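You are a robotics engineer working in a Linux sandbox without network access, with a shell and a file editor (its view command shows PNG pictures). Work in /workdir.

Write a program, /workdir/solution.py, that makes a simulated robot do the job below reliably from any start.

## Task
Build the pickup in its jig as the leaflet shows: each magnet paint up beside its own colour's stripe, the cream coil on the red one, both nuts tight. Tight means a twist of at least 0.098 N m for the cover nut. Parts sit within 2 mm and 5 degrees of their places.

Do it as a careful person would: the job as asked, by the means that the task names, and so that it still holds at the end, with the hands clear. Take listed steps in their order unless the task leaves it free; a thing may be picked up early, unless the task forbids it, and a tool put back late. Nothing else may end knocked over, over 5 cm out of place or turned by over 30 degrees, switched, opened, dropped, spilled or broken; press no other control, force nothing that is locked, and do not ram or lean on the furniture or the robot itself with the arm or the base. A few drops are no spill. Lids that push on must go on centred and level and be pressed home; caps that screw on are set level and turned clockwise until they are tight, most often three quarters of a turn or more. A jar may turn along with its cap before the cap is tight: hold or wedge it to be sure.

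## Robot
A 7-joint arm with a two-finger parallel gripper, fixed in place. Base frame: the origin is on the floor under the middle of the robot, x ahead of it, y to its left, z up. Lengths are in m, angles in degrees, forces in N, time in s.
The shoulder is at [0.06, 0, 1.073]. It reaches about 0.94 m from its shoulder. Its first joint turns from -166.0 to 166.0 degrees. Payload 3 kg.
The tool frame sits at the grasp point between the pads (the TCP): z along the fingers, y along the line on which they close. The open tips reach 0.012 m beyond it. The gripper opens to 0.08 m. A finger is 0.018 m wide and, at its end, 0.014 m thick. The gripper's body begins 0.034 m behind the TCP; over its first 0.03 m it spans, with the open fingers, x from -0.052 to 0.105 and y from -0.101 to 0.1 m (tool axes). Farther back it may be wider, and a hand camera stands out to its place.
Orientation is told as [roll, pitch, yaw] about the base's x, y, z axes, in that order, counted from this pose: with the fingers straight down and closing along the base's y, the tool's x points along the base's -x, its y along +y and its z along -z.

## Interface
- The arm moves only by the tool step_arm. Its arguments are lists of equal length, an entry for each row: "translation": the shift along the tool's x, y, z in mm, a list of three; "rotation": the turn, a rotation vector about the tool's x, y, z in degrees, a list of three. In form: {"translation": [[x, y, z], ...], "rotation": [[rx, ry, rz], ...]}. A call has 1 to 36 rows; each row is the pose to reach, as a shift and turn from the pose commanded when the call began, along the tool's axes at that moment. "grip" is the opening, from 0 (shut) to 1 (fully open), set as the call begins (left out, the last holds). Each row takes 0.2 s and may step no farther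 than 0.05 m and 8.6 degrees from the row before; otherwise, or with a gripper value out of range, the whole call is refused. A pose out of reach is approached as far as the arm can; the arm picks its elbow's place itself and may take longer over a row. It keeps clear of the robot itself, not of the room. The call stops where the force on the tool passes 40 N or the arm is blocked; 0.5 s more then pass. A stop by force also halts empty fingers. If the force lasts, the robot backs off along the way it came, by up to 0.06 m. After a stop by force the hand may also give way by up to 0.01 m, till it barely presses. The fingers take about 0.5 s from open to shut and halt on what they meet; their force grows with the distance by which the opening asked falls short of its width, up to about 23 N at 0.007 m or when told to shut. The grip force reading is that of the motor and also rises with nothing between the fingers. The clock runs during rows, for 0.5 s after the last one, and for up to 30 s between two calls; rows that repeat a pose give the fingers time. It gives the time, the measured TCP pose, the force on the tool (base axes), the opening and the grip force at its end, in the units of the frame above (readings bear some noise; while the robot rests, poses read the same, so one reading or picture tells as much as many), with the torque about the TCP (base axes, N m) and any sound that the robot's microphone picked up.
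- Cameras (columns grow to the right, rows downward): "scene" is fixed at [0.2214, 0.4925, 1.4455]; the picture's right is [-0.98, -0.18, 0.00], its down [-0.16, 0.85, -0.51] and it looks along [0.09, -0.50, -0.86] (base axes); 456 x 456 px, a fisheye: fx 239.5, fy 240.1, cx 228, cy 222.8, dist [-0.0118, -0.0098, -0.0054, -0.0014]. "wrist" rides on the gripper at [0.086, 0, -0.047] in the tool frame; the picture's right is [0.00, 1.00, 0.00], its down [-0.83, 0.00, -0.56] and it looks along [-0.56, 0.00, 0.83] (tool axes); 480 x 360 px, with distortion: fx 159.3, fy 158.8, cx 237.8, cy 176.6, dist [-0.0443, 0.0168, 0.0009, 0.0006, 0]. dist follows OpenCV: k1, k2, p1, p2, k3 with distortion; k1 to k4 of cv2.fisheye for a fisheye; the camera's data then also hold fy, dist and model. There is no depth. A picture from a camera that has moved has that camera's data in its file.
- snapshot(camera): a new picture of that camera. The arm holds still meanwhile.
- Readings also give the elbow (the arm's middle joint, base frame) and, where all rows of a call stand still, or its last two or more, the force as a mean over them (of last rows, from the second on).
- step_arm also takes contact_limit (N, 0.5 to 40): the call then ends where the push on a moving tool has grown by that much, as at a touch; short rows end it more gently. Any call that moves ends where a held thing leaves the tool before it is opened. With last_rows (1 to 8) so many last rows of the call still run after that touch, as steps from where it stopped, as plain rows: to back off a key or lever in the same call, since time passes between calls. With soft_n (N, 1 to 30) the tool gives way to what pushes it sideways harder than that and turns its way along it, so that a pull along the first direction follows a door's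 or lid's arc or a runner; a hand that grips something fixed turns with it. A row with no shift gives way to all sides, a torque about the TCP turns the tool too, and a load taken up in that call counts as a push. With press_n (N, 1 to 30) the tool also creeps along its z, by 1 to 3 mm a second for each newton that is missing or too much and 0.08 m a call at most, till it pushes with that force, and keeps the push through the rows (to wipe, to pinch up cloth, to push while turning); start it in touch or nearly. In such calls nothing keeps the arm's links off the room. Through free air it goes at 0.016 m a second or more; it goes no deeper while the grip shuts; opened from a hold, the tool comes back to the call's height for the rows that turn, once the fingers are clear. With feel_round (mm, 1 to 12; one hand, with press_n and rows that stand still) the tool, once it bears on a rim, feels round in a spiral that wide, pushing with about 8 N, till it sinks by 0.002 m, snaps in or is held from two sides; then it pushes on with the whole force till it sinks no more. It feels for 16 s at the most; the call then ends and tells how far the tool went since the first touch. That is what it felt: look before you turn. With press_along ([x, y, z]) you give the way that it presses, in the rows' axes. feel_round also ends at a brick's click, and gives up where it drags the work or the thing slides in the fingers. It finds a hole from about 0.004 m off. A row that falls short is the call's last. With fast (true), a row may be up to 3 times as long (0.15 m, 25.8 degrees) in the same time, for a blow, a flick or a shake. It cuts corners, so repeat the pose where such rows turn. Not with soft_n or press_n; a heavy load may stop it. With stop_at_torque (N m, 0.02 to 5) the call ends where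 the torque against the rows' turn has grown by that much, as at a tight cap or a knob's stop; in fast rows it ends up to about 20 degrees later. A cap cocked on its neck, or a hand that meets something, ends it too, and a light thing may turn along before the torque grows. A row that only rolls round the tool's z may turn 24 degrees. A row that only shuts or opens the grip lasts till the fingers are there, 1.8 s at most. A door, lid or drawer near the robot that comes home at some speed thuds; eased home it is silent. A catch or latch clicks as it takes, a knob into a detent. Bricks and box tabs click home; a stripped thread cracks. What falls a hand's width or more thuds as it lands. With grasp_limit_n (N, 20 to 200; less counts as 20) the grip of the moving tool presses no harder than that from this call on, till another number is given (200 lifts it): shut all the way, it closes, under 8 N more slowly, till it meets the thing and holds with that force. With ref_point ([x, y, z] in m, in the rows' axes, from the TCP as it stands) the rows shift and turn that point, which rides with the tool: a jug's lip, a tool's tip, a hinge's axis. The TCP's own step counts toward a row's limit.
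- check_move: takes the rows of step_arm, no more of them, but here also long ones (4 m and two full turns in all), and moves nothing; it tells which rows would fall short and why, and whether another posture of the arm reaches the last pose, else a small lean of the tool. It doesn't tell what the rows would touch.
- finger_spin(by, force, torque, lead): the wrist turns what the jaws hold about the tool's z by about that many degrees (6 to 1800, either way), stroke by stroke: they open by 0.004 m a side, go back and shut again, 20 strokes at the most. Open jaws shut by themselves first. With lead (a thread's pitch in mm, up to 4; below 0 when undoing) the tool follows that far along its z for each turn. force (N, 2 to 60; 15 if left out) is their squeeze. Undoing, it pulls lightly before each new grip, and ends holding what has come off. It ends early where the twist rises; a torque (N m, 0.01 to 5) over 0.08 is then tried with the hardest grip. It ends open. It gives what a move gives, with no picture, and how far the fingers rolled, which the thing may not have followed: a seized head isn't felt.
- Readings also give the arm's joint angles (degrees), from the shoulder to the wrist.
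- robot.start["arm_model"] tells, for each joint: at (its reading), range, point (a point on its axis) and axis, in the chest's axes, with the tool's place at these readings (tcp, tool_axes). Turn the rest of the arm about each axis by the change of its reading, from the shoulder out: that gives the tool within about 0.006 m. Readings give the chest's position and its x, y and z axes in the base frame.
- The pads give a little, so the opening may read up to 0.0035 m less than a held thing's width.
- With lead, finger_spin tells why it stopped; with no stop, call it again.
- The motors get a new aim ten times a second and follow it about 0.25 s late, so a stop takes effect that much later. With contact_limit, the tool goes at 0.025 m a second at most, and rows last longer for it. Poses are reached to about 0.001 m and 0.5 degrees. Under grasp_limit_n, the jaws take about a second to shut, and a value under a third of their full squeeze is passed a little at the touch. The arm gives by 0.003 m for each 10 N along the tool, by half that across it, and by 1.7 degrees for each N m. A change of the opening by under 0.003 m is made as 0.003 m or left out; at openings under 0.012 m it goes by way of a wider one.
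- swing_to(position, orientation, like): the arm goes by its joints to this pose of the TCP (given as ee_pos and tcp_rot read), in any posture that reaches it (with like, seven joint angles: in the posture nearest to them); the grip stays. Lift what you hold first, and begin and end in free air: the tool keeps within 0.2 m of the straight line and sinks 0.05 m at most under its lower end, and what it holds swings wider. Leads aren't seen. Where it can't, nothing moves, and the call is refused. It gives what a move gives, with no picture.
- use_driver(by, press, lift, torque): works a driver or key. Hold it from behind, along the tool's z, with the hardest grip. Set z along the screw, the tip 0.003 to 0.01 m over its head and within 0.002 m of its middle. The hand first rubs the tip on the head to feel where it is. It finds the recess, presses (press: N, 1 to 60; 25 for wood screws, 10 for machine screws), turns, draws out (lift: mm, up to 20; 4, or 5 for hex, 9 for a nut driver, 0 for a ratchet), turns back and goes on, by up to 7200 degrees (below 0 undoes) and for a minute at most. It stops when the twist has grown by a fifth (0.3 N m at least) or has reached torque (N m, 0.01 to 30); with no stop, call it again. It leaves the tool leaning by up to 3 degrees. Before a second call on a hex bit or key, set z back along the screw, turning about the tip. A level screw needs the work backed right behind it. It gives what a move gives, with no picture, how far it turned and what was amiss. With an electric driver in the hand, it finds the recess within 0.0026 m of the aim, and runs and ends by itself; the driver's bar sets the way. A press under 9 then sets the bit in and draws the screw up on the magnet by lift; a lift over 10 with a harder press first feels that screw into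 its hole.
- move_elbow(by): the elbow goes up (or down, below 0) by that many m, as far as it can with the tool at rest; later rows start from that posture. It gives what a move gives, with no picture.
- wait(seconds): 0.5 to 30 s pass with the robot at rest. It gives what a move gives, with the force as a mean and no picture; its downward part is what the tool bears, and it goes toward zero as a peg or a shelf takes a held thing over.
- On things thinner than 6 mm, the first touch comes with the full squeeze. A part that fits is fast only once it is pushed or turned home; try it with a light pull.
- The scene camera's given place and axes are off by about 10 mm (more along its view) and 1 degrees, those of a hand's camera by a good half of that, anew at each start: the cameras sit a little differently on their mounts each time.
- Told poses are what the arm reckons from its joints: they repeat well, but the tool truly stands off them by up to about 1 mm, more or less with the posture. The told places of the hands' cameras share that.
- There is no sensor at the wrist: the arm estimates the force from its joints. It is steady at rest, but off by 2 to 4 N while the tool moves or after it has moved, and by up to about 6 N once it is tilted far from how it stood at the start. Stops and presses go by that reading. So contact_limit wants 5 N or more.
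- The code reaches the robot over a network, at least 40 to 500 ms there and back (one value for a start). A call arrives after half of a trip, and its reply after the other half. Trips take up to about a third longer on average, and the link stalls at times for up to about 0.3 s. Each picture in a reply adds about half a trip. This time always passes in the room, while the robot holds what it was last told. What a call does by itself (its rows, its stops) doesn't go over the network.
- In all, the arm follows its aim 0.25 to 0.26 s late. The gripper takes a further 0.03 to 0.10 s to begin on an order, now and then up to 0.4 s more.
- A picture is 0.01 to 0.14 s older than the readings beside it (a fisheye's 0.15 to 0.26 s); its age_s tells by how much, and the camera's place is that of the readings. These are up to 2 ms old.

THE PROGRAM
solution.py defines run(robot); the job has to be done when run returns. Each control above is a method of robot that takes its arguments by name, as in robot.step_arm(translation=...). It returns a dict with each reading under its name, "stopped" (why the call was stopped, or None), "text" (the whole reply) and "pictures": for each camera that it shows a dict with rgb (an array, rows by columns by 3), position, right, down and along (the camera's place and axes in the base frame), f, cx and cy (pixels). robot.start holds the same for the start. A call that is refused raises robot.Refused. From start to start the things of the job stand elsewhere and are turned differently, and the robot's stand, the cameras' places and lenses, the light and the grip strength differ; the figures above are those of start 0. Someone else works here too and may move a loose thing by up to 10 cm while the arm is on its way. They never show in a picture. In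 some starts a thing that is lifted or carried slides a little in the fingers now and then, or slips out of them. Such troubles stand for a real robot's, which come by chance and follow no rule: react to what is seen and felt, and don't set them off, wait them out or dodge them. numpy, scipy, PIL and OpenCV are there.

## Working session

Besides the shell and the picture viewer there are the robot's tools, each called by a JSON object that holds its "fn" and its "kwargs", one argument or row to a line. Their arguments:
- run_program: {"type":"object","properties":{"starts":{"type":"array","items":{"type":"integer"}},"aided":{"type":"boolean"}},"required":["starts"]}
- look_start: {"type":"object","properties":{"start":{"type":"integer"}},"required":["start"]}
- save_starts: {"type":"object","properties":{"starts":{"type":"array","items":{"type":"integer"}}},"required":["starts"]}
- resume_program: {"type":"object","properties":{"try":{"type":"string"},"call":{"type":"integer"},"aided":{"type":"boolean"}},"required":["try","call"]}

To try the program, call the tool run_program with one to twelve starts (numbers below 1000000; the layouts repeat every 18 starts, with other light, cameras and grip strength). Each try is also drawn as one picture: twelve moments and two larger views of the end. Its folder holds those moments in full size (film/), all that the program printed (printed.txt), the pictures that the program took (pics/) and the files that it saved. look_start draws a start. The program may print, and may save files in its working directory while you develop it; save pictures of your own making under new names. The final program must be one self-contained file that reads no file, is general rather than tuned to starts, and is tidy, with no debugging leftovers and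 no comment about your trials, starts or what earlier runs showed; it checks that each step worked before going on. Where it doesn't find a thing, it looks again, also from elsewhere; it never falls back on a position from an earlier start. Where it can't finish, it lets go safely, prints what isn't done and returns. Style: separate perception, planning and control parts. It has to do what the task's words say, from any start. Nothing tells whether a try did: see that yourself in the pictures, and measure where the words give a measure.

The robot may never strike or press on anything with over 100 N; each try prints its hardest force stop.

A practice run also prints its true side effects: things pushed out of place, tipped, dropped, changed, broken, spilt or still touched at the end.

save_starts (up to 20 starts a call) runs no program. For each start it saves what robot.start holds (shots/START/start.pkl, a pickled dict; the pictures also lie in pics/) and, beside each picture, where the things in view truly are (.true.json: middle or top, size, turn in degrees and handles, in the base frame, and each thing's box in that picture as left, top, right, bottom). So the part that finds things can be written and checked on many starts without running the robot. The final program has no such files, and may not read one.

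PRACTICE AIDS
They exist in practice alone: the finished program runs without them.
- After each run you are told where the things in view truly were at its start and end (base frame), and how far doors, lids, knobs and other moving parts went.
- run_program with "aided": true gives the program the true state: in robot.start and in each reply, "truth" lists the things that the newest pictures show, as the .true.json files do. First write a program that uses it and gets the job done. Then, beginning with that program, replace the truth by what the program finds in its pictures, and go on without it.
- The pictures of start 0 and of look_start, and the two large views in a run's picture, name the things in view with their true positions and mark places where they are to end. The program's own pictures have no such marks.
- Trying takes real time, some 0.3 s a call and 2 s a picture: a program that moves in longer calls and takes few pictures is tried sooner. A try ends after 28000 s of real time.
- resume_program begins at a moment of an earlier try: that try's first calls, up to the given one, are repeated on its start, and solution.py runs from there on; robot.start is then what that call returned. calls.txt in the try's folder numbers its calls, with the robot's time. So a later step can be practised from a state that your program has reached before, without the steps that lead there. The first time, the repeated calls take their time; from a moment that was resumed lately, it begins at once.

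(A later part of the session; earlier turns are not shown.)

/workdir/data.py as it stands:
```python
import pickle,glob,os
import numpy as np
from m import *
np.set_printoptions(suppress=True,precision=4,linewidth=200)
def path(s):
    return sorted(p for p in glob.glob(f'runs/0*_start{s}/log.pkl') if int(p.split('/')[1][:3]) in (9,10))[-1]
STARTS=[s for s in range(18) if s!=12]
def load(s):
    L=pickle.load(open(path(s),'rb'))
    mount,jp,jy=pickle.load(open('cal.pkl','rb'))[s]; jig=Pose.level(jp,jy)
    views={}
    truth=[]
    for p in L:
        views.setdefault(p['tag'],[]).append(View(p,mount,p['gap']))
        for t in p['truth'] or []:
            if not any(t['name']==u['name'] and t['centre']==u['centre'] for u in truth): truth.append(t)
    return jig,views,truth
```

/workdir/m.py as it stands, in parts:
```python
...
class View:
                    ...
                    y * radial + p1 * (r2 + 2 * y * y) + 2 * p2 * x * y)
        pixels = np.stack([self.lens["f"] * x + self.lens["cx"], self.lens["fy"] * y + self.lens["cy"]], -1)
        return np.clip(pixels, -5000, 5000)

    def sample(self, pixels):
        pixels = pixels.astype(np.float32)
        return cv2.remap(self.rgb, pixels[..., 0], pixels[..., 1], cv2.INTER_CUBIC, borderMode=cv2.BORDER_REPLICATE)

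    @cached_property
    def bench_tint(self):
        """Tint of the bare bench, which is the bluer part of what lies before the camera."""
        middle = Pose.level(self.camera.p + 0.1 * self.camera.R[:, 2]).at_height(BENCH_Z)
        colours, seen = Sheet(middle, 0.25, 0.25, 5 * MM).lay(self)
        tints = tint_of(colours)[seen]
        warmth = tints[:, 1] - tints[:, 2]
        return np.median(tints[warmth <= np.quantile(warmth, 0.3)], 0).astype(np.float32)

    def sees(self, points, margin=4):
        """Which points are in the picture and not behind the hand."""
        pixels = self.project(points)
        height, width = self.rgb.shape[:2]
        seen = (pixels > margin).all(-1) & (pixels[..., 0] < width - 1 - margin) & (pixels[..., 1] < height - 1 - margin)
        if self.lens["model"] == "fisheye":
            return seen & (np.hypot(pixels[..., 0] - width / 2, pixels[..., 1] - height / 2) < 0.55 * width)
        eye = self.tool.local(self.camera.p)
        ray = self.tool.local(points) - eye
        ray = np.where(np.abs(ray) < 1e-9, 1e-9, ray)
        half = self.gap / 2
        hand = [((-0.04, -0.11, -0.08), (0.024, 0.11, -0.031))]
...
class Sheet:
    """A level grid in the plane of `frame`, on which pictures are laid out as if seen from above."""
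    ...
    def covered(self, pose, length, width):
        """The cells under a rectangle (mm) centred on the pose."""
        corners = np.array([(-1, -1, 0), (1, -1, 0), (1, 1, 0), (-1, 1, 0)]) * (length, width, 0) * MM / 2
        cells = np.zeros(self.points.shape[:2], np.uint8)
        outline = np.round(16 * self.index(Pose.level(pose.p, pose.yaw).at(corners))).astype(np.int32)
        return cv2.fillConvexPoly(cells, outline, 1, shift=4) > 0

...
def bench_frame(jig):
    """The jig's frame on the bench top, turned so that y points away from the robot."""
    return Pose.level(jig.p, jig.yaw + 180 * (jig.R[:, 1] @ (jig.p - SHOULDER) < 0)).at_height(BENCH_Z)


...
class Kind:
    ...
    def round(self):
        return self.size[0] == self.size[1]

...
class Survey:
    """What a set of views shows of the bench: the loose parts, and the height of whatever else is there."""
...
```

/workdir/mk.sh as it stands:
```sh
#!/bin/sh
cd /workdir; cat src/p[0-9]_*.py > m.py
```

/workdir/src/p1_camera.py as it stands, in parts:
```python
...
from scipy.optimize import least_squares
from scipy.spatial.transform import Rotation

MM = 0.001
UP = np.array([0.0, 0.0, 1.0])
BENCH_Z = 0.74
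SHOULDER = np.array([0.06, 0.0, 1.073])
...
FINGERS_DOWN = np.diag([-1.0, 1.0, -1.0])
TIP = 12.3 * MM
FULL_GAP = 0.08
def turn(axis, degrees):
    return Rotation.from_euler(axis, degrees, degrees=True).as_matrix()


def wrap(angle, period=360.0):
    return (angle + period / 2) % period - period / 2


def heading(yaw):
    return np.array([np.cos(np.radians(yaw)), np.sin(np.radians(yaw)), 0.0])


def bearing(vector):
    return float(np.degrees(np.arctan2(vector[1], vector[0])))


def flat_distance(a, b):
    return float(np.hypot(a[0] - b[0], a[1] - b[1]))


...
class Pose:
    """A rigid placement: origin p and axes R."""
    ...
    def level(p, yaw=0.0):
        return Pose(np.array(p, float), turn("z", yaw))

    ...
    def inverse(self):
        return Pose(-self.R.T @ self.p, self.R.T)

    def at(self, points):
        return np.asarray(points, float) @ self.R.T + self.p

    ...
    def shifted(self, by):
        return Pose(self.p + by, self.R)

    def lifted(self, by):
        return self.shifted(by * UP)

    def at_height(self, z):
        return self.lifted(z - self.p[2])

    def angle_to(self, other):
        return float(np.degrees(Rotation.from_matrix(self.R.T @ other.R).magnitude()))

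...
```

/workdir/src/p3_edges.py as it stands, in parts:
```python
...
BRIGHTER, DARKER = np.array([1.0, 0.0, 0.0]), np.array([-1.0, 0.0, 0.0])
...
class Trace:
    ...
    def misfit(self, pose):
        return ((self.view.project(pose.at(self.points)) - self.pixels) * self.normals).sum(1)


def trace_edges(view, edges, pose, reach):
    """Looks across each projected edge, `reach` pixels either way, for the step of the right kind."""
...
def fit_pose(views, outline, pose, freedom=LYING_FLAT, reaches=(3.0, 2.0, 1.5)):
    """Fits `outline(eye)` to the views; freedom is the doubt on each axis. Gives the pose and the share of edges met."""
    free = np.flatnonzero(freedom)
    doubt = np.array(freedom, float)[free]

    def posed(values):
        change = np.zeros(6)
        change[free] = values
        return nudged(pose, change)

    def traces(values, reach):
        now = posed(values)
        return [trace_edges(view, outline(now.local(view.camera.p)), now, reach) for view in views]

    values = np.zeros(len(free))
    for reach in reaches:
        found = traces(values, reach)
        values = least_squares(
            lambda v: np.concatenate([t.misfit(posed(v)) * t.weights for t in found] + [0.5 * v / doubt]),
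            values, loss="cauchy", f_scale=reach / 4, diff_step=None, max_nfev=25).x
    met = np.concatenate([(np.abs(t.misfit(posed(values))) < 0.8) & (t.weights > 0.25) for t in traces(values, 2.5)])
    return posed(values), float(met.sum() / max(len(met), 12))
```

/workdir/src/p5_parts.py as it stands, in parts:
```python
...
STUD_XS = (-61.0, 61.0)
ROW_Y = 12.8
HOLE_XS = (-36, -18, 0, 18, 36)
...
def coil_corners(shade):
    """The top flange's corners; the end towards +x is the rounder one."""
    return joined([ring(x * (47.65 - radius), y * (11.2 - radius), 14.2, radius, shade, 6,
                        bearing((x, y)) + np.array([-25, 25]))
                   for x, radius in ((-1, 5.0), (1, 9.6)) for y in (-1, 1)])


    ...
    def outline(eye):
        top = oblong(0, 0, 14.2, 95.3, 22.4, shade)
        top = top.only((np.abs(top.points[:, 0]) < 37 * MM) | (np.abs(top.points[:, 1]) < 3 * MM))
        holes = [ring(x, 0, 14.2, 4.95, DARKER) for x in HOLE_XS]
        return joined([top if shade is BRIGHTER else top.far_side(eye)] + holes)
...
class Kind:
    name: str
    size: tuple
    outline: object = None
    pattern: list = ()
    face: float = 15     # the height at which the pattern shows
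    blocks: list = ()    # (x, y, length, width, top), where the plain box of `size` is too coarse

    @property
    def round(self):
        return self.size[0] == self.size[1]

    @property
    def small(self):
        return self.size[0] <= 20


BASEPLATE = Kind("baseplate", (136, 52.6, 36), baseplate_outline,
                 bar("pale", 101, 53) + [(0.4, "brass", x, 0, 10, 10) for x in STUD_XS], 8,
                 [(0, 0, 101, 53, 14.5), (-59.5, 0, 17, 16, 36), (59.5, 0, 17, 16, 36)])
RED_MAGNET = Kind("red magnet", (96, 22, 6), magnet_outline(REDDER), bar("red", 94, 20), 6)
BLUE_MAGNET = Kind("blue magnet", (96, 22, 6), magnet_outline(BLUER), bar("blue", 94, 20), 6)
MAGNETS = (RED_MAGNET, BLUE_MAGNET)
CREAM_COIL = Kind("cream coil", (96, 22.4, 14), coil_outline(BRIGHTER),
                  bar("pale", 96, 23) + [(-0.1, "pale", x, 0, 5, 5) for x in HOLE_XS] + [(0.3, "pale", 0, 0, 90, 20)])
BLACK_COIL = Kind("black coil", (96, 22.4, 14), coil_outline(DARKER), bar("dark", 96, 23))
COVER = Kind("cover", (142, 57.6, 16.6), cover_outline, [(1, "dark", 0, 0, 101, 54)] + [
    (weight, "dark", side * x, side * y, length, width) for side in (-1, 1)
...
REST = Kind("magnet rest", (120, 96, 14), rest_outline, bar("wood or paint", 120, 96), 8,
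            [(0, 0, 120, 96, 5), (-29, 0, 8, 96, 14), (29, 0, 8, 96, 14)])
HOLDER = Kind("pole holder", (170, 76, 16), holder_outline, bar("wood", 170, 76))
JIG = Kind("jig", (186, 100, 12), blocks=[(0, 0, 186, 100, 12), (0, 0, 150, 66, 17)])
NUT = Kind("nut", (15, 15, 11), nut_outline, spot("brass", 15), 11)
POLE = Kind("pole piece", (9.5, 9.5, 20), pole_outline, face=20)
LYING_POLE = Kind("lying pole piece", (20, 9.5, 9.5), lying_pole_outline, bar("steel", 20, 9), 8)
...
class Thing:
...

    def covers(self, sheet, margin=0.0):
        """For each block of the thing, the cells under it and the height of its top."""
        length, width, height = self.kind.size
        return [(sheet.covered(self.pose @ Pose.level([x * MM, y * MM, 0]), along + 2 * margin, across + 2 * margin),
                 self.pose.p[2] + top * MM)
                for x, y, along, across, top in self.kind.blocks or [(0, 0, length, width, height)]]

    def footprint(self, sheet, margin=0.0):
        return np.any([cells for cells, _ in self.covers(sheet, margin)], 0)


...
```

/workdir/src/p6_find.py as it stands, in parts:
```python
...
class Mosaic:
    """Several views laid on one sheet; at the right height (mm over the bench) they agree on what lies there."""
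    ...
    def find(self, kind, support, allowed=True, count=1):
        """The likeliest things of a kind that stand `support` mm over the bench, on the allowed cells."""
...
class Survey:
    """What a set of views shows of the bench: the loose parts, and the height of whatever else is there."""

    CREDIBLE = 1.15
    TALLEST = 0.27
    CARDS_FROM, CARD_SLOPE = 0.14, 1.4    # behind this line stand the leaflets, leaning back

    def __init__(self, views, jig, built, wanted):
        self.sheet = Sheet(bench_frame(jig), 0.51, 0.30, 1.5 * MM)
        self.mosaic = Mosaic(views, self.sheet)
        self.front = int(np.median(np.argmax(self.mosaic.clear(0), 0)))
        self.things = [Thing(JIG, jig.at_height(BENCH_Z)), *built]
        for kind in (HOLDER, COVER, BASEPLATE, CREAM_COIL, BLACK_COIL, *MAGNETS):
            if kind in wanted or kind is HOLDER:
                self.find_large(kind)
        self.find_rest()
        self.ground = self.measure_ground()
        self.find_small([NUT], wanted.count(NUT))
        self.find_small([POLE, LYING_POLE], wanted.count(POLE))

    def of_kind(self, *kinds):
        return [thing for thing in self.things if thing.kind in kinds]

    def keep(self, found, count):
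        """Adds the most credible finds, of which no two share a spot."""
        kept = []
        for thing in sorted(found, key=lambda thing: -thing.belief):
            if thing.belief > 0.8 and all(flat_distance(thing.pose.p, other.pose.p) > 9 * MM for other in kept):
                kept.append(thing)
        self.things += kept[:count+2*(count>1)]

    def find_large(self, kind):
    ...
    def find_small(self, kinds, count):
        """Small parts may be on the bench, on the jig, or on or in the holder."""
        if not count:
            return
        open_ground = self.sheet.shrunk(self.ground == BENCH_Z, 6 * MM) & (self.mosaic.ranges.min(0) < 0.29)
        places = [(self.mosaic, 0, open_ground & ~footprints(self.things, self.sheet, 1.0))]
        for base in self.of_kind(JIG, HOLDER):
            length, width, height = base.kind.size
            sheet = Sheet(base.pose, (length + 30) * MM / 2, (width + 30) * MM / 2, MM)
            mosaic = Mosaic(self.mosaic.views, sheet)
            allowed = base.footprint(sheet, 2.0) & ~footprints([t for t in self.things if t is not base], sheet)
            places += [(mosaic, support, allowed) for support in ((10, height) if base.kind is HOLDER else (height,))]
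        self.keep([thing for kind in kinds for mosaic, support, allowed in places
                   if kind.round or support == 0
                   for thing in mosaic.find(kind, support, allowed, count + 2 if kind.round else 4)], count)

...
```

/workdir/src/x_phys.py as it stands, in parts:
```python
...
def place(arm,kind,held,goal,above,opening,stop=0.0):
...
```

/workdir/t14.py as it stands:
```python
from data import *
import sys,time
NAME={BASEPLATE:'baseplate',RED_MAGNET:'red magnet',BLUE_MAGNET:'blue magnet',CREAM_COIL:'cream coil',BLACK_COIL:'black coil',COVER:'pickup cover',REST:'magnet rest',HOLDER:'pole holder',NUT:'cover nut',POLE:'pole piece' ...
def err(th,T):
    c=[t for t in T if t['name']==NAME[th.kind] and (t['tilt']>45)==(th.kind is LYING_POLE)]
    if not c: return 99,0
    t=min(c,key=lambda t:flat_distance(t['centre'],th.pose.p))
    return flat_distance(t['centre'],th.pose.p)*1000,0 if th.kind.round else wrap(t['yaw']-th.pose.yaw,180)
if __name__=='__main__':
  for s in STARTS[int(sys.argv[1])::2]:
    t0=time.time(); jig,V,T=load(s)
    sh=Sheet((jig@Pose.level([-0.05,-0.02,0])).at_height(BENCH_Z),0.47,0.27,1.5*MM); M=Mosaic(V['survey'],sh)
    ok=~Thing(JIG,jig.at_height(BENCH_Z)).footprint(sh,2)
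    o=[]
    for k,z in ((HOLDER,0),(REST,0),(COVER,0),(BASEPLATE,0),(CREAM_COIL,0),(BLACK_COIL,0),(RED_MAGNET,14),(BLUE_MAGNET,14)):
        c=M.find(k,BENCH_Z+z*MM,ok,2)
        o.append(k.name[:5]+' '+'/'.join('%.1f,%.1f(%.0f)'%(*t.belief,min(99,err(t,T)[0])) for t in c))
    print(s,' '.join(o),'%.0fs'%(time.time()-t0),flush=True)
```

View /workdir/v/leaf.png

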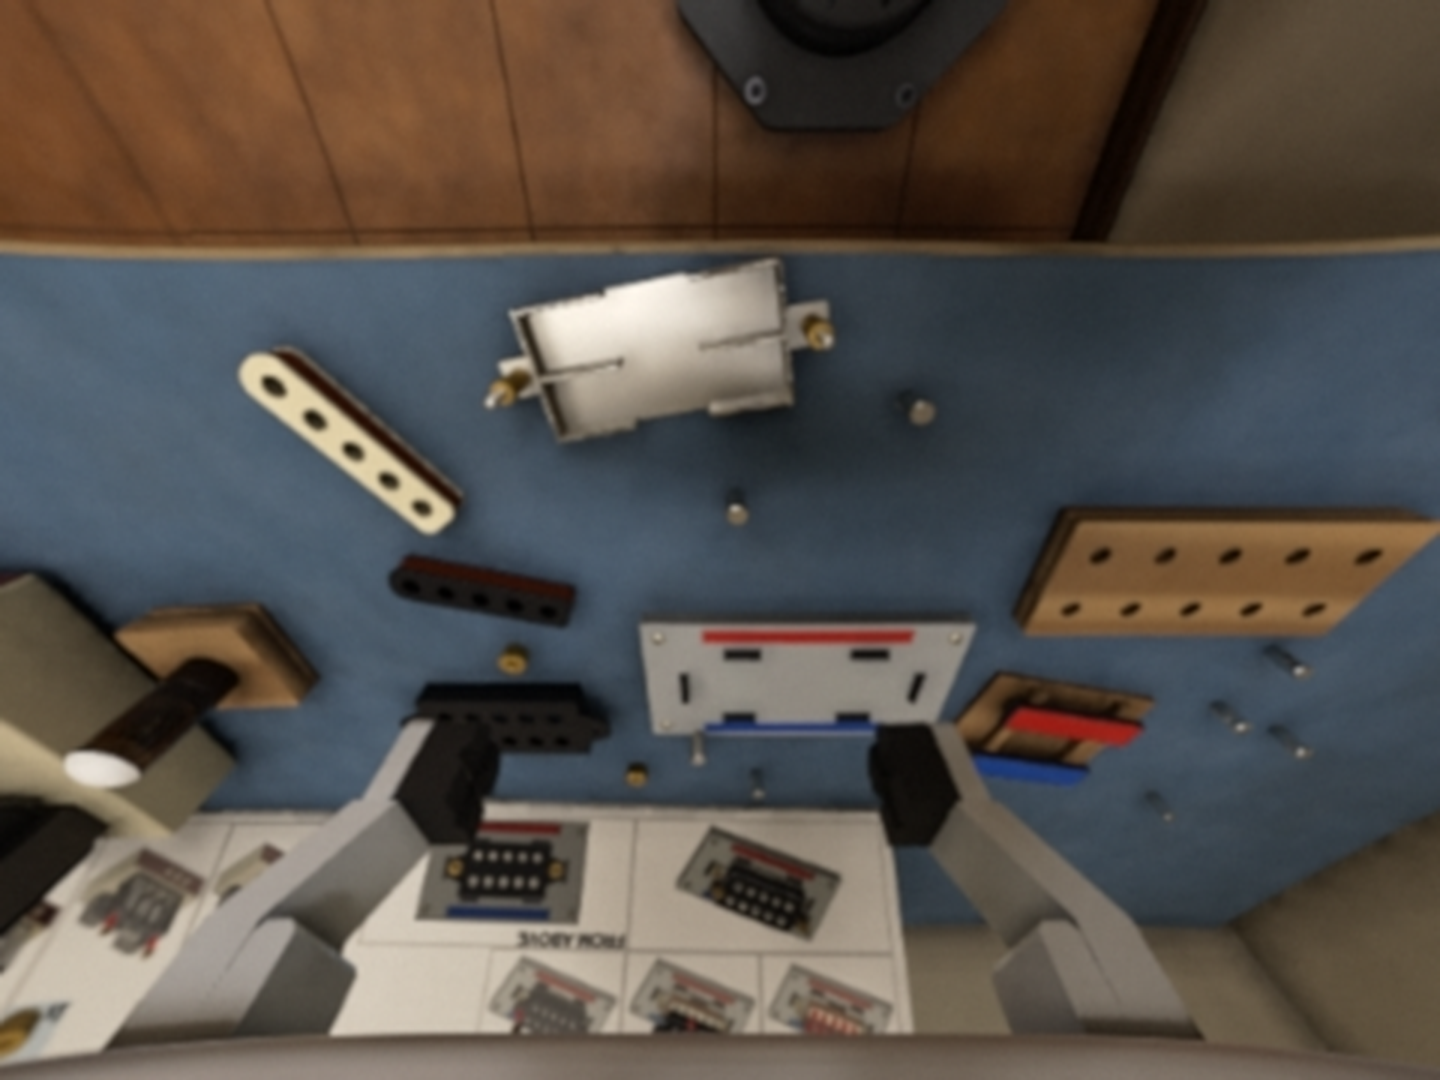

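```bash
cd /workdir; mkdir -p old; mv src/p7_arm.py old/p7_arm_old.py
python3 - <<'E'
import re
p='/workdir/src/p5_parts.py'; s=open(p).read()
s=s.replace('''    def covers(self, sheet, margin=0.0):
        """For each block of the thing, the cells under it and the height of its top."""
        length, width, height = self.kind.size
        return [(sheet.covered(self.pose @ Pose.level([x * MM, y * MM, 0]), along + 2 * margin, across + 2 * margin),
                 self.pose.p[2] + top * MM)
                for x, y, along, across, top in self.kind.blocks or [(0, 0, length, width, height)]]

    def footprint(self, sheet, margin=0.0):
        return np.any([cells for cells, _ in self.covers(sheet, margin)], 0)
''','''    @property
    def top(self):
        return self.pose.p[2] + self.kind.size[2] * MM

    def footprint(self, sheet, margin=0.0):
        return np.any([sheet.covered(self.pose @ Pose.level([x * MM, y * MM, 0]), length + 2 * margin, width + 2 * margin)
                       for x, y, length, width, _ in self.kind.solid], 0)
''')
s=s.replace('''    @property
    def small(self):
        return self.size[0] <= 20
''','''    @property
    def small(self):
        return self.size[0] <= 20

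    @property
    def solid(self):
        return self.blocks or [(0, 0, *self.size)]

    @cached_property
    def tops(self):
        """Points (m) spread over the upper faces."""
        points = np.array([(x + along, y + across, top) for x, y, length, width, top in self.solid
                           for along in np.linspace(-length / 2, length / 2, int(length / 3) + 2)
                           for across in np.linspace(-width / 2, width / 2, int(width / 3) + 2)])
        if self.round:
            points[:, :2] /= np.maximum(2 * np.linalg.norm(points[:, :2], axis=1, keepdims=True) / self.size[0], 1)
        return points * MM
''')
s=s.replace('''COVER = Kind("cover"''','''COILS = (CREAM_COIL, BLACK_COIL)
COVER = Kind("cover"''')
open(p,'w').write(s)

p='/workdir/src/p6_find.py'; s=open(p).read()
s=s.replace('''            if thing.belief > 0.8 and all(flat_distance(thing.pose.p, other.pose.p) > 9 * MM for other in kept):
                kept.append(thing)
        self.things += kept[:count+2*(count>1)]
''','''            if thing.belief > self.CREDIBLE and all(flat_distance(thing.pose.p, other.pose.p) > 9.4 * MM for other in kept):
                kept.append(thing)
        self.things += kept[:count]
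''')
s=s.replace("CREDIBLE = 1.15","CREDIBLE = 1.1")
s=s.replace("if kind.round else 4)], count)","if kind.round else 4)], count + 2)")
s=s.replace('''    def of_kind(self, *kinds):''','''    @cached_property
    def clutter(self):
        """Points on top of all that is no known part, and along the bench's front edge."""
        points = self.sheet.points.copy()
        points[..., 2] = ndimage.maximum_filter(self.ground, 3)
        coarse = points[::3, ::3]
        return np.vstack([coarse[coarse[..., 2] > BENCH_Z], self.sheet.points[self.front, ::3]])

    def depth(self, points):
        """How far behind the bench's front edge points are."""
        return self.sheet.frame.local(points)[..., 1] - self.sheet.y[self.front]

    def of_kind(self, *kinds):''')
s+='''

def recognise(thing, views):
    """The pose in which close views show a thing near where it is thought to be, and how well they do (0 to 1)."""
    kind = thing.kind
    if kind is POLE:
        sheet = Sheet(thing.pose, 14 * MM, 14 * MM, 0.2 * MM)
        near = np.hypot(*np.meshgrid(sheet.x, sheet.y)) < 5 * MM
        pole, = Mosaic(views, sheet).find(kind, (thing.pose.p[2] - BENCH_Z) / MM, near)
        return pole.pose, pole.belief / 3
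    pose, met = fit_pose(views, kind.outline, thing.pose, (10, 10, 0, 0, 0, 0 if kind.round else 10), (5, 3, 2, 1.5))
    if kind in COILS:
        corners = coil_corners(BRIGHTER if kind is CREAM_COIL else DARKER)
        pose = max((pose, pose @ Pose.level([0, 0, 0], 180)), key=lambda way: share_met(views, corners, way))
    return pose, met
'''
open(p,'w').write(s)

p='/workdir/src/p3_edges.py'; s=open(p).read()
s=s.replace('''    met = np.concatenate([(np.abs(t.misfit(posed(values))) < 0.8) & (t.weights > 0.25) for t in traces(values, 2.5)])
    return posed(values), float(met.sum() / max(len(met), 12))
''','''    return posed(values), share_met(views, outline, posed(values))


def share_met(views, outline, pose):
    """The share of the outline's points at which the views show an edge."""
    traces = [trace_edges(view, outline(pose.local(view.camera.p)), pose, 2.5) for view in views]
    met = np.concatenate([(np.abs(trace.misfit(pose)) < 0.8) & (trace.weights > 0.25) for trace in traces])
    return float(met.sum() / max(len(met), 12))
''')
open(p,'w').write(s)
p='/workdir/src/p6_find.py'; s=open(p).read()
s=s.replace("share_met(views, corners, way)","share_met(views, lambda eye: corners, way)")
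open(p,'w').write(s)
E
cat > src/p7_plan.py <<'E'
# ======================================================================================
# Planning: the leaflet's steps, and how the parts are held (mm)
# ======================================================================================

@dataclass(frozen=True, eq=False)
class Seat:
    """One part's place in the pickup, and the way in."""
    kind: Kind
    at: tuple        # in the jig's frame
    tip: float       # the fingertips over the part's underside
    hover: float     # the part over its place for the last look
    release: float   # the part over its place as the fingers open; a neighbour may keep them from going lower
    opening: float   # of the fingers as they let go


BUILD = [
    Seat(BASEPLATE, (0, 0, 0), 7, 9, -0.5, 64),
    Seat(BLUE_MAGNET, (0, ROW_Y, 2), 1.5, 18, -0.5, 28),
    Seat(RED_MAGNET, (0, -ROW_Y, 2), 2.5, 18, 4.3, 28),
    Seat(BLACK_COIL, (0, ROW_Y, 8), 7, 12, -0.5, 28),
    Seat(CREAM_COIL, (0, -ROW_Y, 8), 10.5, 18, 4.3, 28),
    *[Seat(POLE, (x, y, 8), 13, 23, 8, 15) for x in HOLE_XS for y in (ROW_Y, -ROW_Y)],
    Seat(COVER, (0, 0, 8.5), 7, 31, -1, 68),
    *[Seat(NUT, (x, 0, 25), 4, 16, 0, 26) for x in STUD_XS],
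]


@dataclass(frozen=True)
class Handling:
    width: float     # between the pads
    opening: float   # of the fingers on the way down
    tip: float       # the fingertips over the underside
    fitting: list    # places of the fingers (x, y, yaw) from which the part can go into its seat
    spare: list      # further ones, good for moving it


def along(*offsets):
    return [(x, 0, yaw) for x in offsets for yaw in (0, 180)]


def around(*offsets):
    return [(*(offset * heading(yaw))[:2], yaw) for offset in offsets for yaw in range(0, 360, 15)]


HANDLING = {
    BASEPLATE: Handling(52.6, 66, 7, along(-26, 26), along(-38, 38)),
    **dict.fromkeys(MAGNETS, Handling(22, 31, 1.5, along(0), along(-13, 13))),
    **dict.fromkeys(COILS, Handling(22.4, 33, 7, along(0), along(-18, 18))),
    COVER: Handling(57.6, 70, 7, along(0), along(-20, 20)),
    POLE: Handling(9.5, 21, 13, around(0), around(-4, 4)),
    LYING_POLE: Handling(9.5, 19, 1.8, [], along(0, -5, 5)),
    NUT: Handling(15, 26, 4, around(0), around(-4, 4)),
    REST: Handling(8, 20, 7, [], [(x, y, yaw) for x in (-29, 29) for y in (-46, -30, 0, 30, 46) for yaw in (90, 270)]),
}

# A lying pole is taken with the tool leaning one way and stood up with it leaning the other.
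SCOOP_LEAN, STAND_LEAN = 40, -50
SCOOP_AT = np.array([7.8, 0.0, 16.4]) * MM


# ======================================================================================
# Planning: reach and room
# ======================================================================================

def wrist_turn(tool):
    """The tool's heading from the line out of the shoulder, unwrapped as the wrist's range has it."""
    return wrap(tool.yaw - bearing(tool.p - SHOULDER) - 45) + 45


def reach_left(tool):
    """How much farther the arm could stretch with the tool at this pose."""
    wrist, axis = tool.p - SHOULDER, tool.R[:, 2]
    return 0.719 - np.hypot(wrist @ axis - 0.207, np.linalg.norm(np.cross(wrist, axis)) - 0.088)


def strain(tool):
    """The cost of a pose to the arm; infinite where it can't be taken."""
    if reach_left(tool) < 4 * MM or not -108 < wrist_turn(tool) < 198:
        return np.inf
    return 0.3 * ((wrist_turn(tool) - 45) / 150) ** 2 + np.exp(-reach_left(tool) / (8 * MM))


def line(start, end, step=0.03):
    """Poses from just after `start` to `end`, each within a row's limits of the one before."""
    swing = Rotation.from_matrix(start.R.T @ end.R).as_rotvec()
    count = int(np.ceil(max(np.linalg.norm(end.p - start.p) / step, start.angle_to(end) / 7.5, 1e-6)))
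    return [Pose(start.p + (end.p - start.p) * k / count, start.R @ Rotation.from_rotvec(swing * k / count).as_matrix())
            for k in range(1, count + 1)]


class Hand:
    """The room that the hand takes: its body, the fingers' sweep from `width` to `opening` (mm), and its load."""

    def __init__(self, opening, width=None, load=None):
        inner, outer = (opening if width is None else width) / 2, opening / 2
        boxes = [((-35, -105, -250), (35, 105, -31)), ((-55, -53, -250), (108, 53, -31))]
        for side, (half, thickness, end) in product((-1, 1), ((9, 14, TIP / MM), (10, 19, 2), (12, 28, -8))):
            low, high = sorted((side * inner, side * (outer + thickness)))
            boxes.append(((-half, low, -250), (half, high, end)))
        self.low, self.high = np.array(boxes, float).transpose(1, 0, 2) * MM
        self.corners = np.array([(x, y, high[2]) for low, high in zip(self.low, self.high)
                                 for x in (low[0], high[0]) for y in (low[1], high[1])])
        self.load = load

    def gaps(self, tool, points):
        """The distance from each box to the nearest of the points."""
        local = tool.local(points)[:, None]
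        gaps = np.linalg.norm(local - np.clip(local, self.low, self.high), axis=2).min(0, initial=1.0)
        if self.load:
            local = (tool @ self.load.pose).local(points)
            far = np.array([self.load.kind.size[0] / 2, self.load.kind.size[1] / 2, 250]) * MM
            beyond = local - np.clip(local, far * (-1, -1, 0), far)
            gaps = np.append(gaps, np.linalg.norm(beyond, axis=1).min(initial=1.0))
        return gaps


class Planner:
    """Chooses grasps, viewpoints, free spots and routes on a surveyed bench."""

    def __init__(self, survey):
        self.survey = survey
        self.bench = survey.sheet.frame

    def obstacles(self, but=(), near=None):
        points = np.vstack([self.survey.clutter] + [thing.pose.at(thing.kind.tops)
                                                    for thing in self.survey.things if thing not in but])
        return points if near is None else points[np.linalg.norm((points - near)[:, :2], axis=1) < 0.21]

    def crowding(self, tool, hand, points, least=1 * MM):
        """The cost of the hand's nearness to the points; infinite where it comes nearer than `least` to them or the bench."""
        corners = tool.at(hand.corners)
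        if (corners[self.survey.depth(corners) > 0, 2] < BENCH_Z + least).any():
            return np.inf
        lowest = min(corners[:, 2].min(), (tool @ hand.load.pose).p[2] if hand.load else np.inf)
        near = (points[:, 2] > lowest - 0.015) & (np.abs(points - tool.p)[:, :2].max(1) < 0.16)
        gaps = hand.gaps(tool, points[near])
        return np.exp(-gaps / (3 * MM)).sum() if gaps.min() >= least else np.inf

    def cheapest(self, options, hand, points, least=1 * MM):
        """The best tool pose of options [(cost, pose)], or None."""
        best, best_cost = None, np.inf
        for cost, tool in sorted(((cost + strain(tool), tool) for cost, tool in options), key=lambda option: option[0]):
            if cost < best_cost and (cost := cost + self.crowding(tool, hand, points, least)) < best_cost:
                best, best_cost = tool, cost
        return best

    def best_grasp(self, thing, options, but=()):
        """The best of the options, as the tool's pose in the thing's frame; None if there is no room or reach."""
        handling = HANDLING[thing.kind]
        tool = self.cheapest([(cost, thing.pose @ grasp) for cost, grasp in options],
                             Hand(handling.opening, handling.width), self.obstacles([thing, *but], thing.pose.p))
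        return tool and thing.pose.inverse() @ tool

    @staticmethod
    def grasp_at(handle, tip, pitch=0.0, roll=0.0):
        x, y, yaw = handle
        axes = turn("z", yaw) @ FINGERS_DOWN @ turn("yx", (pitch, roll))
        return Pose(np.array([x, y, tip]) * MM - TIP * axes[:, 2], axes)

    def fitting_grasp(self, thing, seat, place):
        """A level grasp from which the thing can go straight to its place."""
        grasps = [self.grasp_at(handle, seat.tip) for handle in HANDLING[thing.kind].fitting]
        return self.best_grasp(thing, [(strain(self.tool_at(place, seat.kind, grasp)), grasp) for grasp in grasps])

    def any_grasp(self, thing, but=()):
        """A grasp that is good for moving the thing; the tool leans if it must."""
        handling = HANDLING[thing.kind]
        rolls = (0, -6, 6, -12, 12) if thing.kind in MAGNETS else (0,)
        options = []
        for handle, pitch, roll in product(handling.fitting + handling.spare, range(-30, 31, 6), rolls):
            tip = max(handling.tip, 1.8 + 9 * abs(np.sin(np.radians(pitch))) * (thing.kind not in MAGNETS))
            cost = 0.3 * (handle in handling.spare) + abs(pitch) / 15 + abs(roll) / 6
            options.append((cost, self.grasp_at(handle, tip, pitch, roll)))
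        return self.best_grasp(thing, options, but)

    def scoop(self, pole):
        """The leaning grasp from which a lying pole can be stood up."""
        return self.best_grasp(pole, [(0, Pose.level([0, 0, 0], yaw) @ Pose.tool(SCOOP_AT, 0, SCOOP_LEAN)) for yaw in (0, 180)])

    def blocker(self, thing):
        """A loose part without which the thing could be grasped."""
        near = [other for other in self.survey.loose if other is not thing and other.kind is not REST
                and flat_distance(other.pose.p, thing.pose.p) < 0.15]
        near.sort(key=lambda other: flat_distance(other.pose.p, thing.pose.p))
        return near[0] if near and self.any_grasp(thing, but=near) else None

    def tool_at(self, place, kind, grasp):
        """The tool's pose that puts a part, so grasped, in its place."""
        if kind.round:
            turns = [self.bench.yaw + (180 if kind is POLE else 90) - (place @ grasp).yaw]
        else:
            turns = [0] if kind in COILS else [0, 180]
        return min((place @ Pose.level([0, 0, 0], yaw) @ grasp for yaw in turns), key=strain)

    def viewpoint(self, thing, yaw):
        """A tool pose from which the camera looks down on the thing from close by."""
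        top, options = thing.pose.at_height(thing.top).p, []
        for spin, ahead, height in product(range(-180, 180, 30), (0.05, 0.02, -0.01, -0.04, -0.07), (0.045, 0.07, 0.1, 0.14)):
            tool = Pose.tool(top + ahead * heading(yaw + spin) + height * UP, yaw + spin)
            options.append((abs(spin) / 120 + 20 * (0.05 - ahead) + 15 * height, tool))
        return self.cheapest(options, Hand(FULL_GAP / MM), self.obstacles(near=top), least=10 * MM)

    def free_spots(self, kind, near, yaws):
        """Poses on the bare bench with room round a part, the handiest first."""
        tree = KDTree(self.obstacles()[:, :2])
        rim = kind.tops[::max(1, len(kind.tops) // 60)]
        spots = []
        for x, y, yaw in product(np.arange(-0.36, 0.34, 0.015), np.arange(-0.21, 0.12, 0.015), yaws):
            spot = self.bench @ Pose.level([x, y, 0], yaw)
            if self.survey.depth(spot.p) > 0.04 and flat_distance(spot.p, SHOULDER) < 0.74:
                room = tree.query(spot.at(rim)[:, :2], distance_upper_bound=0.05)[0].min()
                if room > 0.015:
                    spots.append((flat_distance(spot.p, near) - 15 * min(room, 0.045), spot))
        return [spot for _, spot in sorted(spots, key=lambda entry: entry[0])]

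    def put_down(self, load, near, suits=lambda thing: True):
        """The tool's pose that sets the load down where it has room, and if possible where it `suits` what follows."""
        handling, points, grasp = HANDLING[load.kind], self.obstacles(), load.pose.inverse()
        hand = Hand(handling.opening, handling.width)
        yaws = range(0, 360, 90)
        fallback = None
        for spot in self.free_spots(load.kind, near, yaws)[:200]:
            tool = spot @ grasp
            if strain(tool) < 0.4 and self.crowding(tool.lifted(0.012), hand, points, 6 * MM) < np.inf:
                if suits(Thing(load.kind, spot)):
                    return tool
                fallback = fallback or tool
        return fallback

    def stand_up(self, load, near):
        """The tool's pose that stands a scooped pole by the front edge, with the camera hanging over that edge."""
        front, options = self.survey.sheet.y[self.survey.front], []
        for x in np.arange(-0.4, 0.36, 0.02):
            tool = Pose.tool(np.zeros(3), self.bench.yaw + 90, STAND_LEAN)
            foot = (tool @ load.pose).at(np.array([(-10, 0, 4.75), (10, 0, 4.75)]) * MM)
            tool = tool.shifted(self.bench.at([x, front + 0.048, 0]) - foot[foot[:, 2].argmin()])
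            options.append((flat_distance(tool.p, near) + 10 * max(0.0, 0.5 - flat_distance(tool.p, SHOULDER)), tool))
        return self.cheapest(options, Hand(40, 0), self.obstacles(), least=1 * MM)

    def route(self, start, end, hand, but=()):
        """The lowest way between two poses that keeps clear of everything; None if there is none."""
        spin = wrist_turn(end) - wrist_turn(start) + wrap(bearing(end.p - SHOULDER) - bearing(start.p - SHOULDER))
        unspun = Pose(end.p, turn("z", -spin) @ end.R)
        count = int(np.ceil(max(np.linalg.norm(end.p - start.p) / 0.015, (abs(spin) + start.angle_to(unspun)) / 4, 1)))
        lean = Rotation.from_matrix(start.R.T @ unspun.R).as_rotvec()
        points = self.obstacles(but)
        for height in np.arange(min(start.p[2], end.p[2]), BENCH_Z + 0.4, 0.008):
            first, last = (pose.at_height(max(height, pose.p[2])) for pose in (start, end))
            way = [Pose(first.p + (last.p - first.p) * share,
                        turn("z", spin * share) @ start.R @ Rotation.from_rotvec(lean * share).as_matrix())
                   for share in np.linspace(0, 1, count + 1)]
            if all(self.crowding(pose, hand, points, 10 * MM) < np.inf for pose in way):
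                return line(start, first) + way[:-1:2] + [last] + line(last, end)
        return None


E
sed -i 's/^from scipy.spatial.transform import Rotation/from scipy.spatial import KDTree\nfrom scipy.spatial.transform import Rotation/' src/p1_camera.py
python3 - <<'E'
p='/workdir/src/p6_find.py'; s=open(p).read()
s=s.replace('''        self.things = [Thing(JIG, jig.at_height(BENCH_Z)), *built]
''','''        self.built = built
        self.things = [Thing(JIG, jig.at_height(BENCH_Z)), *built]
''')
s=s.replace('''    def of_kind(self, *kinds):''','''    @property
    def loose(self):
        return [thing for thing in self.things if thing.kind not in (JIG, HOLDER) and thing not in self.built]

    def of_kind(self, *kinds):''')
open(p,'w').write(s)
E
grep -n "0.719" -r *.py | head; sh mk.sh; python3 -c "import m"
```

```text
(no output)
```

```bash
cd /workdir; cat > t22.py <<'E'
from t14 import *
import m
KINDS={k.name:k for k in vars(m).values() if isinstance(k,Kind)}
def survey(s):
    mount,jp,jy=pickle.load(open('cal.pkl','rb'))[s]; jig=Pose.level(jp,jy)
    S=Survey.__new__(Survey); S.sheet=Sheet(bench_frame(jig),0.51,0.30,1.5*MM)
    S.ground,th,S.front=pickle.load(open(f'v/S{s}.pkl','rb')); S.built=[]
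    S.things=[Thing(KINDS[n],Pose(p,R),b) for n,p,R,b in th if b>1.2 or n in('jig','magnet rest')]
    return jig,S
def desc(g):
    e=Rotation.from_matrix(FINGERS_DOWN@turn('z',-g.yaw)@g.R).as_euler('xyz',degrees=True)
    return f"{(g.at([0,0,TIP])*1000).round(0)} yaw{g.yaw:.0f} roll{e[0]:.0f} pitch{e[1]:.0f}"
if __name__=='__main__':
  for s in STARTS:
    jig,S=survey(s); P=Planner(S); t0=time.time(); print('---',s)
    for t in S.loose:
        if t.kind is REST: continue
        seat=next(x for x in BUILD if x.kind is (POLE if t.kind is LYING_POLE else t.kind))
        place=jig@Pose.level(np.array(seat.at)*MM)
        g=P.fitting_grasp(t,seat,place)
        if g: 
            if not P.viewpoint(t,(t.pose@g).yaw): print('no view',t.kind.name)
            continue
        g=P.any_grasp(t); b=None if g else P.blocker(t)
        print(t.kind.name,(jig.local(t.pose.p)*1000).round(),'r=%.3f'%flat_distance(t.pose.p,SHOULDER),desc(g) if g else ('NONE',b and b.kind.name),'scoop' if t.kind is LYING_POLE and P.scoop(t) else '', '' if P.viewpoint(t,90) else 'NOVIEW')
        if not g and t.kind in MAGNETS:
            g=P.any_grasp(S.of_kind(REST)[0]); print('    rest',g and desc(g))
    print('   %.1fs'%(time.time()-t0))
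E
python3 t22.py
```

```text
--- 0
nut [238. 159. -12.] r=0.768 [0. 0. 4.] yaw135 roll0 pitch-6  
pole piece [-271.  157.  -12.] r=0.827 [-0. -0. 13.] yaw60 roll0 pitch-12  
   1.0s
--- 1
cover [ 57.  93. -12.] r=0.639 ('NONE', None)  
black coil [218.  25. -12.] r=0.573 [-18.   0.   7.] yaw0 roll0 pitch0  
pole piece [-258.  -42.  -12.] r=0.632 [ 3.  3. 13.] yaw45 roll0 pitch24  
lying pole piece [-40.  86. -12.] r=0.650 ('NONE', 'pole piece')  
   3.0s
--- 2
cream coil [ 285. -127.  -12.] r=0.618 [18. -0.  7.] yaw0 roll0 pitch24  
nut [247. 188. -12.] r=0.842 [-0.  0.  5.] yaw-120 roll-0 pitch18  
   0.6s
--- 3
cream coil [ 277. -126.  -12.] r=0.554 [-18.   0.   7.] yaw0 roll0 pitch-6  
red magnet [-260.   13.    2.] r=0.817 [ 0. -0.  2.] yaw0 roll0 pitch-12  
blue magnet [-250.   66.    2.] r=0.857 [-0. -0.  2.] yaw0 roll7 pitch-24  
nut [115. 161. -12.] r=0.836 [ 0. -4.  4.] yaw90 roll-0 pitch-12  
nut [ 10. 135. -12.] r=0.826 [ 0. -0.  4.] yaw-90 roll0 pitch12  
lying pole piece [-39.  86. -12.] r=0.790 [-5.  0.  3.] yaw0 roll0 pitch-6  
   0.7s
--- 4
red magnet [-213.   86.    2.] r=0.824 [0. 0. 2.] yaw-180 roll12 pitch0  
blue magnet [-235.  135.    2.] r=0.878 ('NONE', None)  NOVIEW
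    rest [-29. -46.   7.] yaw-90 roll0 pitch30
nut [356.  56. -12.] r=0.717 ('NONE', None)  
   2.5s
--- 5
cream coil [ 274. -118.  -12.] r=0.456 [0. 0. 7.] yaw0 roll0 pitch0  
red magnet [-213.  100.    2.] r=0.839 [-0.  0.  2.] yaw-180 roll-0 pitch-24  
blue magnet [-212.  154.    2.] r=0.882 ('NONE', None)  NOVIEW
    rest [ 29. -46.   7.] yaw-90 roll-0 pitch24
pole piece [-327.   -3.  -12.] r=0.838 [-0.  0. 13.] yaw-150 roll0 pitch18  
   0.7s
--- 6
cream coil [ 320. -129.  -12.] r=0.575 [-18.   0.   7.] yaw0 roll0 pitch0  
   0.7s
--- 7
cream coil [ 326. -112.  -12.] r=0.502 [-18.  -0.   7.] yaw0 roll0 pitch-18  
pole piece [ 39.  59. -12.] r=0.664 [ 3.  3. 13.] yaw45 roll0 pitch0  
pole piece [-317.   79.  -12.] r=0.832 [ 0. -0. 13.] yaw90 roll0 pitch-12  
lying pole piece [-106.   28.  -12.] r=0.680 [-5.  0.  2.] yaw-180 roll0 pitch0  
   1.6s
--- 8
   0.7s
--- 9
blue magnet [-195.  108.    2.] r=0.836 [ 0. -0.  2.] yaw180 roll6 pitch-18  
nut [270. 157. -12.] r=0.803 [0. 0. 4.] yaw75 roll-0 pitch-6  
nut [264. 218. -12.] r=0.863 [-1. -4.  5.] yaw75 roll-0 pitch-24  
pole piece [-348.   -4.  -12.] r=0.826 [ 0. -0. 13.] yaw90 roll0 pitch-12  
   0.8s
--- 10
blue magnet [-220.  134.    2.] r=0.829 [-0.  0.  2.] yaw-180 roll6 pitch-12  
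lying pole piece [-176. -136.  -12.] r=0.602 [-5.  0.  2.] yaw-180 roll0 pitch0  
lying pole piece [176. 198. -12.] r=0.728 ('NONE', None)  
   0.8s
--- 11
black coil [277. -93. -12.] r=0.603 [18. -0.  7.] yaw-180 roll0 pitch-6  
pole piece [-344.   81.  -12.] r=0.811 [-0.  0. 13.] yaw75 roll0 pitch-6  
pole piece [-273.  153.  -12.] r=0.848 [-0. -0. 13.] yaw-120 roll-0 pitch18  
lying pole piece [ 10.  64. -12.] r=0.704 [5. 0. 2.] yaw0 roll0 pitch0  
   0.7s
--- 13
   0.5s
--- 14
red magnet [-237.   40.    2.] r=0.843 [-0. -0.  2.] yaw0 roll0 pitch-18  
blue magnet [-211.   87.    2.] r=0.865 [-0.  0.  2.] yaw0 roll7 pitch-24  
pole piece [-344. -108.  -12.] r=0.811 [ 0.  0. 13.] yaw60 roll0 pitch-6  
pole piece [-257.  -38.  -12.] r=0.796 [ 4.  0. 13.] yaw0 roll0 pitch-6  
pole piece [-327.   -6.  -12.] r=0.868 [-3. -3. 13.] yaw-135 roll-0 pitch24  
   1.1s
--- 15
black coil [108. -77. -12.] r=0.529 [-18.   0.   7.] yaw0 roll0 pitch0  
pole piece [-276.  166.  -12.] r=0.798 [-0.  0. 13.] yaw75 roll0 pitch-6  
pole piece [ 39. -37.   0.] r=0.557 [ 3. -3. 13.] yaw135 roll0 pitch-6  
pole piece [ 30. -38.   0.] r=0.555 [-3.  3. 13.] yaw135 roll-0 pitch6  
   3.8s
--- 16
blue magnet [-224.   76.    2.] r=0.822 [-0.  0.  2.] yaw-180 roll6 pitch-12  
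pole piece [-72. 119. -12.] r=0.799 [-0.  0. 13.] yaw75 roll0 pitch-6  
lying pole piece [-109.   22.  -12.] r=0.722 [5. 0. 2.] yaw0 roll0 pitch0  
   0.6s
--- 17
cream coil [ 249. -115.  -12.] r=0.534 [18.  0.  7.] yaw0 roll0 pitch6  
lying pole piece [107.   5. -12.] r=0.575 [5. 0. 2.] yaw-180 roll0 pitch0  
pole piece [ -48. -198.  -12.] r=0.344 ('NONE', 'baseplate')  
   1.7s
```

```bash
cd /workdir; python3 - <<'E'
p='/workdir/src/p7_plan.py'; s=open(p).read()
s=s.replace('''    Seat(BLUE_MAGNET, (0, ROW_Y, 2), 1.5, 18, -0.5, 28),
    Seat(RED_MAGNET, (0, -ROW_Y, 2), 2.5, 18, 4.3, 28),
''','''    Seat(RED_MAGNET, (0, -ROW_Y, 2), 1.5, 18, -0.5, 28),
    Seat(BLUE_MAGNET, (0, ROW_Y, 2), 2.5, 18, 4.3, 28),
''')
s=s.replace('''    tip: float       # the fingertips over the underside
    fitting''','''    tips: tuple      # heights of the fingertips over the underside, best first
    fitting''')
s=s.replace("Handling(52.6, 66, 7,","Handling(52.6, 66, (7, 10.5),").replace("Handling(22, 31, 1.5,","Handling(22, 31, (1.5,),").replace("Handling(22.4, 33, 7,","Handling(22.4, 33, (7, 10.5),")
s=s.replace("Handling(57.6, 70, 7,","Handling(57.6, 70, (7, 13.4),").replace("Handling(9.5, 21, 13,","Handling(9.5, 21, (13,),").replace("Handling(9.5, 19, 1.8,","Handling(9.5, 19, (1.8,),").replace("Handling(15, 26, 4,","Handling(15, 26, (4,),").replace("Handling(8, 20, 7,","Handling(8, 20, (8,),")
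s=s.replace('''        for handle, pitch, roll in product(handling.fitting + handling.spare, range(-30, 31, 6), rolls):
            tip = max(handling.tip, 1.8 + 9 * abs(np.sin(np.radians(pitch))) * (thing.kind not in MAGNETS))
            cost = 0.3 * (handle in handling.spare) + abs(pitch) / 15 + abs(roll) / 6
''','''        for handle, tip, pitch, roll in product(handling.fitting + handling.spare, handling.tips, range(-30, 43, 6), rolls):
            cost = 0.3 * (handle in handling.spare) + (tip != handling.tips[0]) + abs(pitch) / 15 + abs(roll) / 6
            tip = max(tip, 1.8 + 9 * abs(np.sin(np.radians(pitch))) * (thing.kind not in MAGNETS))
''')
s=s.replace("(0.05, 0.02, -0.01, -0.04, -0.07), (0.045","np.arange(-0.1, 0.12, 0.03), (0.045").replace("20 * (0.05 - ahead)","20 * abs(0.05 - ahead)")
open(p,'w').write(s)
E
sh mk.sh; sed -i 's/  for s in STARTS:/  for s in list(map(int,sys.argv[1:])) or STARTS:/' t22.py; python3 t22.py 1 4 5
```

```text
--- 1
cover [ 57.  93. -12.] r=0.639 [ 0.  0. 13.] yaw0 roll0 pitch0  
black coil [218.  25. -12.] r=0.573 [-18.   0.   7.] yaw0 roll0 pitch0  
pole piece [-258.  -42.  -12.] r=0.632 [ 3.  3. 13.] yaw45 roll0 pitch24  
lying pole piece [-40.  86. -12.] r=0.650 ('NONE', 'pole piece')  
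   3.5s
--- 4
red magnet [-213.   86.    2.] r=0.824 [0. 0. 2.] yaw-180 roll12 pitch0  
blue magnet [-235.  135.    2.] r=0.878 ('NONE', None)  
    rest [-29. -46.   8.] yaw-90 roll0 pitch24
nut [356.  56. -12.] r=0.717 ('NONE', 'cover')  
   3.0s
--- 5
cream coil [ 274. -118.  -12.] r=0.456 [0. 0. 7.] yaw0 roll0 pitch0  
red magnet [-213.  100.    2.] r=0.839 [-0.  0.  2.] yaw-180 roll-0 pitch-24  
blue magnet [-212.  154.    2.] r=0.882 ('NONE', None)  
    rest [ 29. -46.   8.] yaw-90 roll-0 pitch24
pole piece [-327.   -3.  -12.] r=0.838 [-0.  0. 13.] yaw-150 roll0 pitch18  
   1.3s
```

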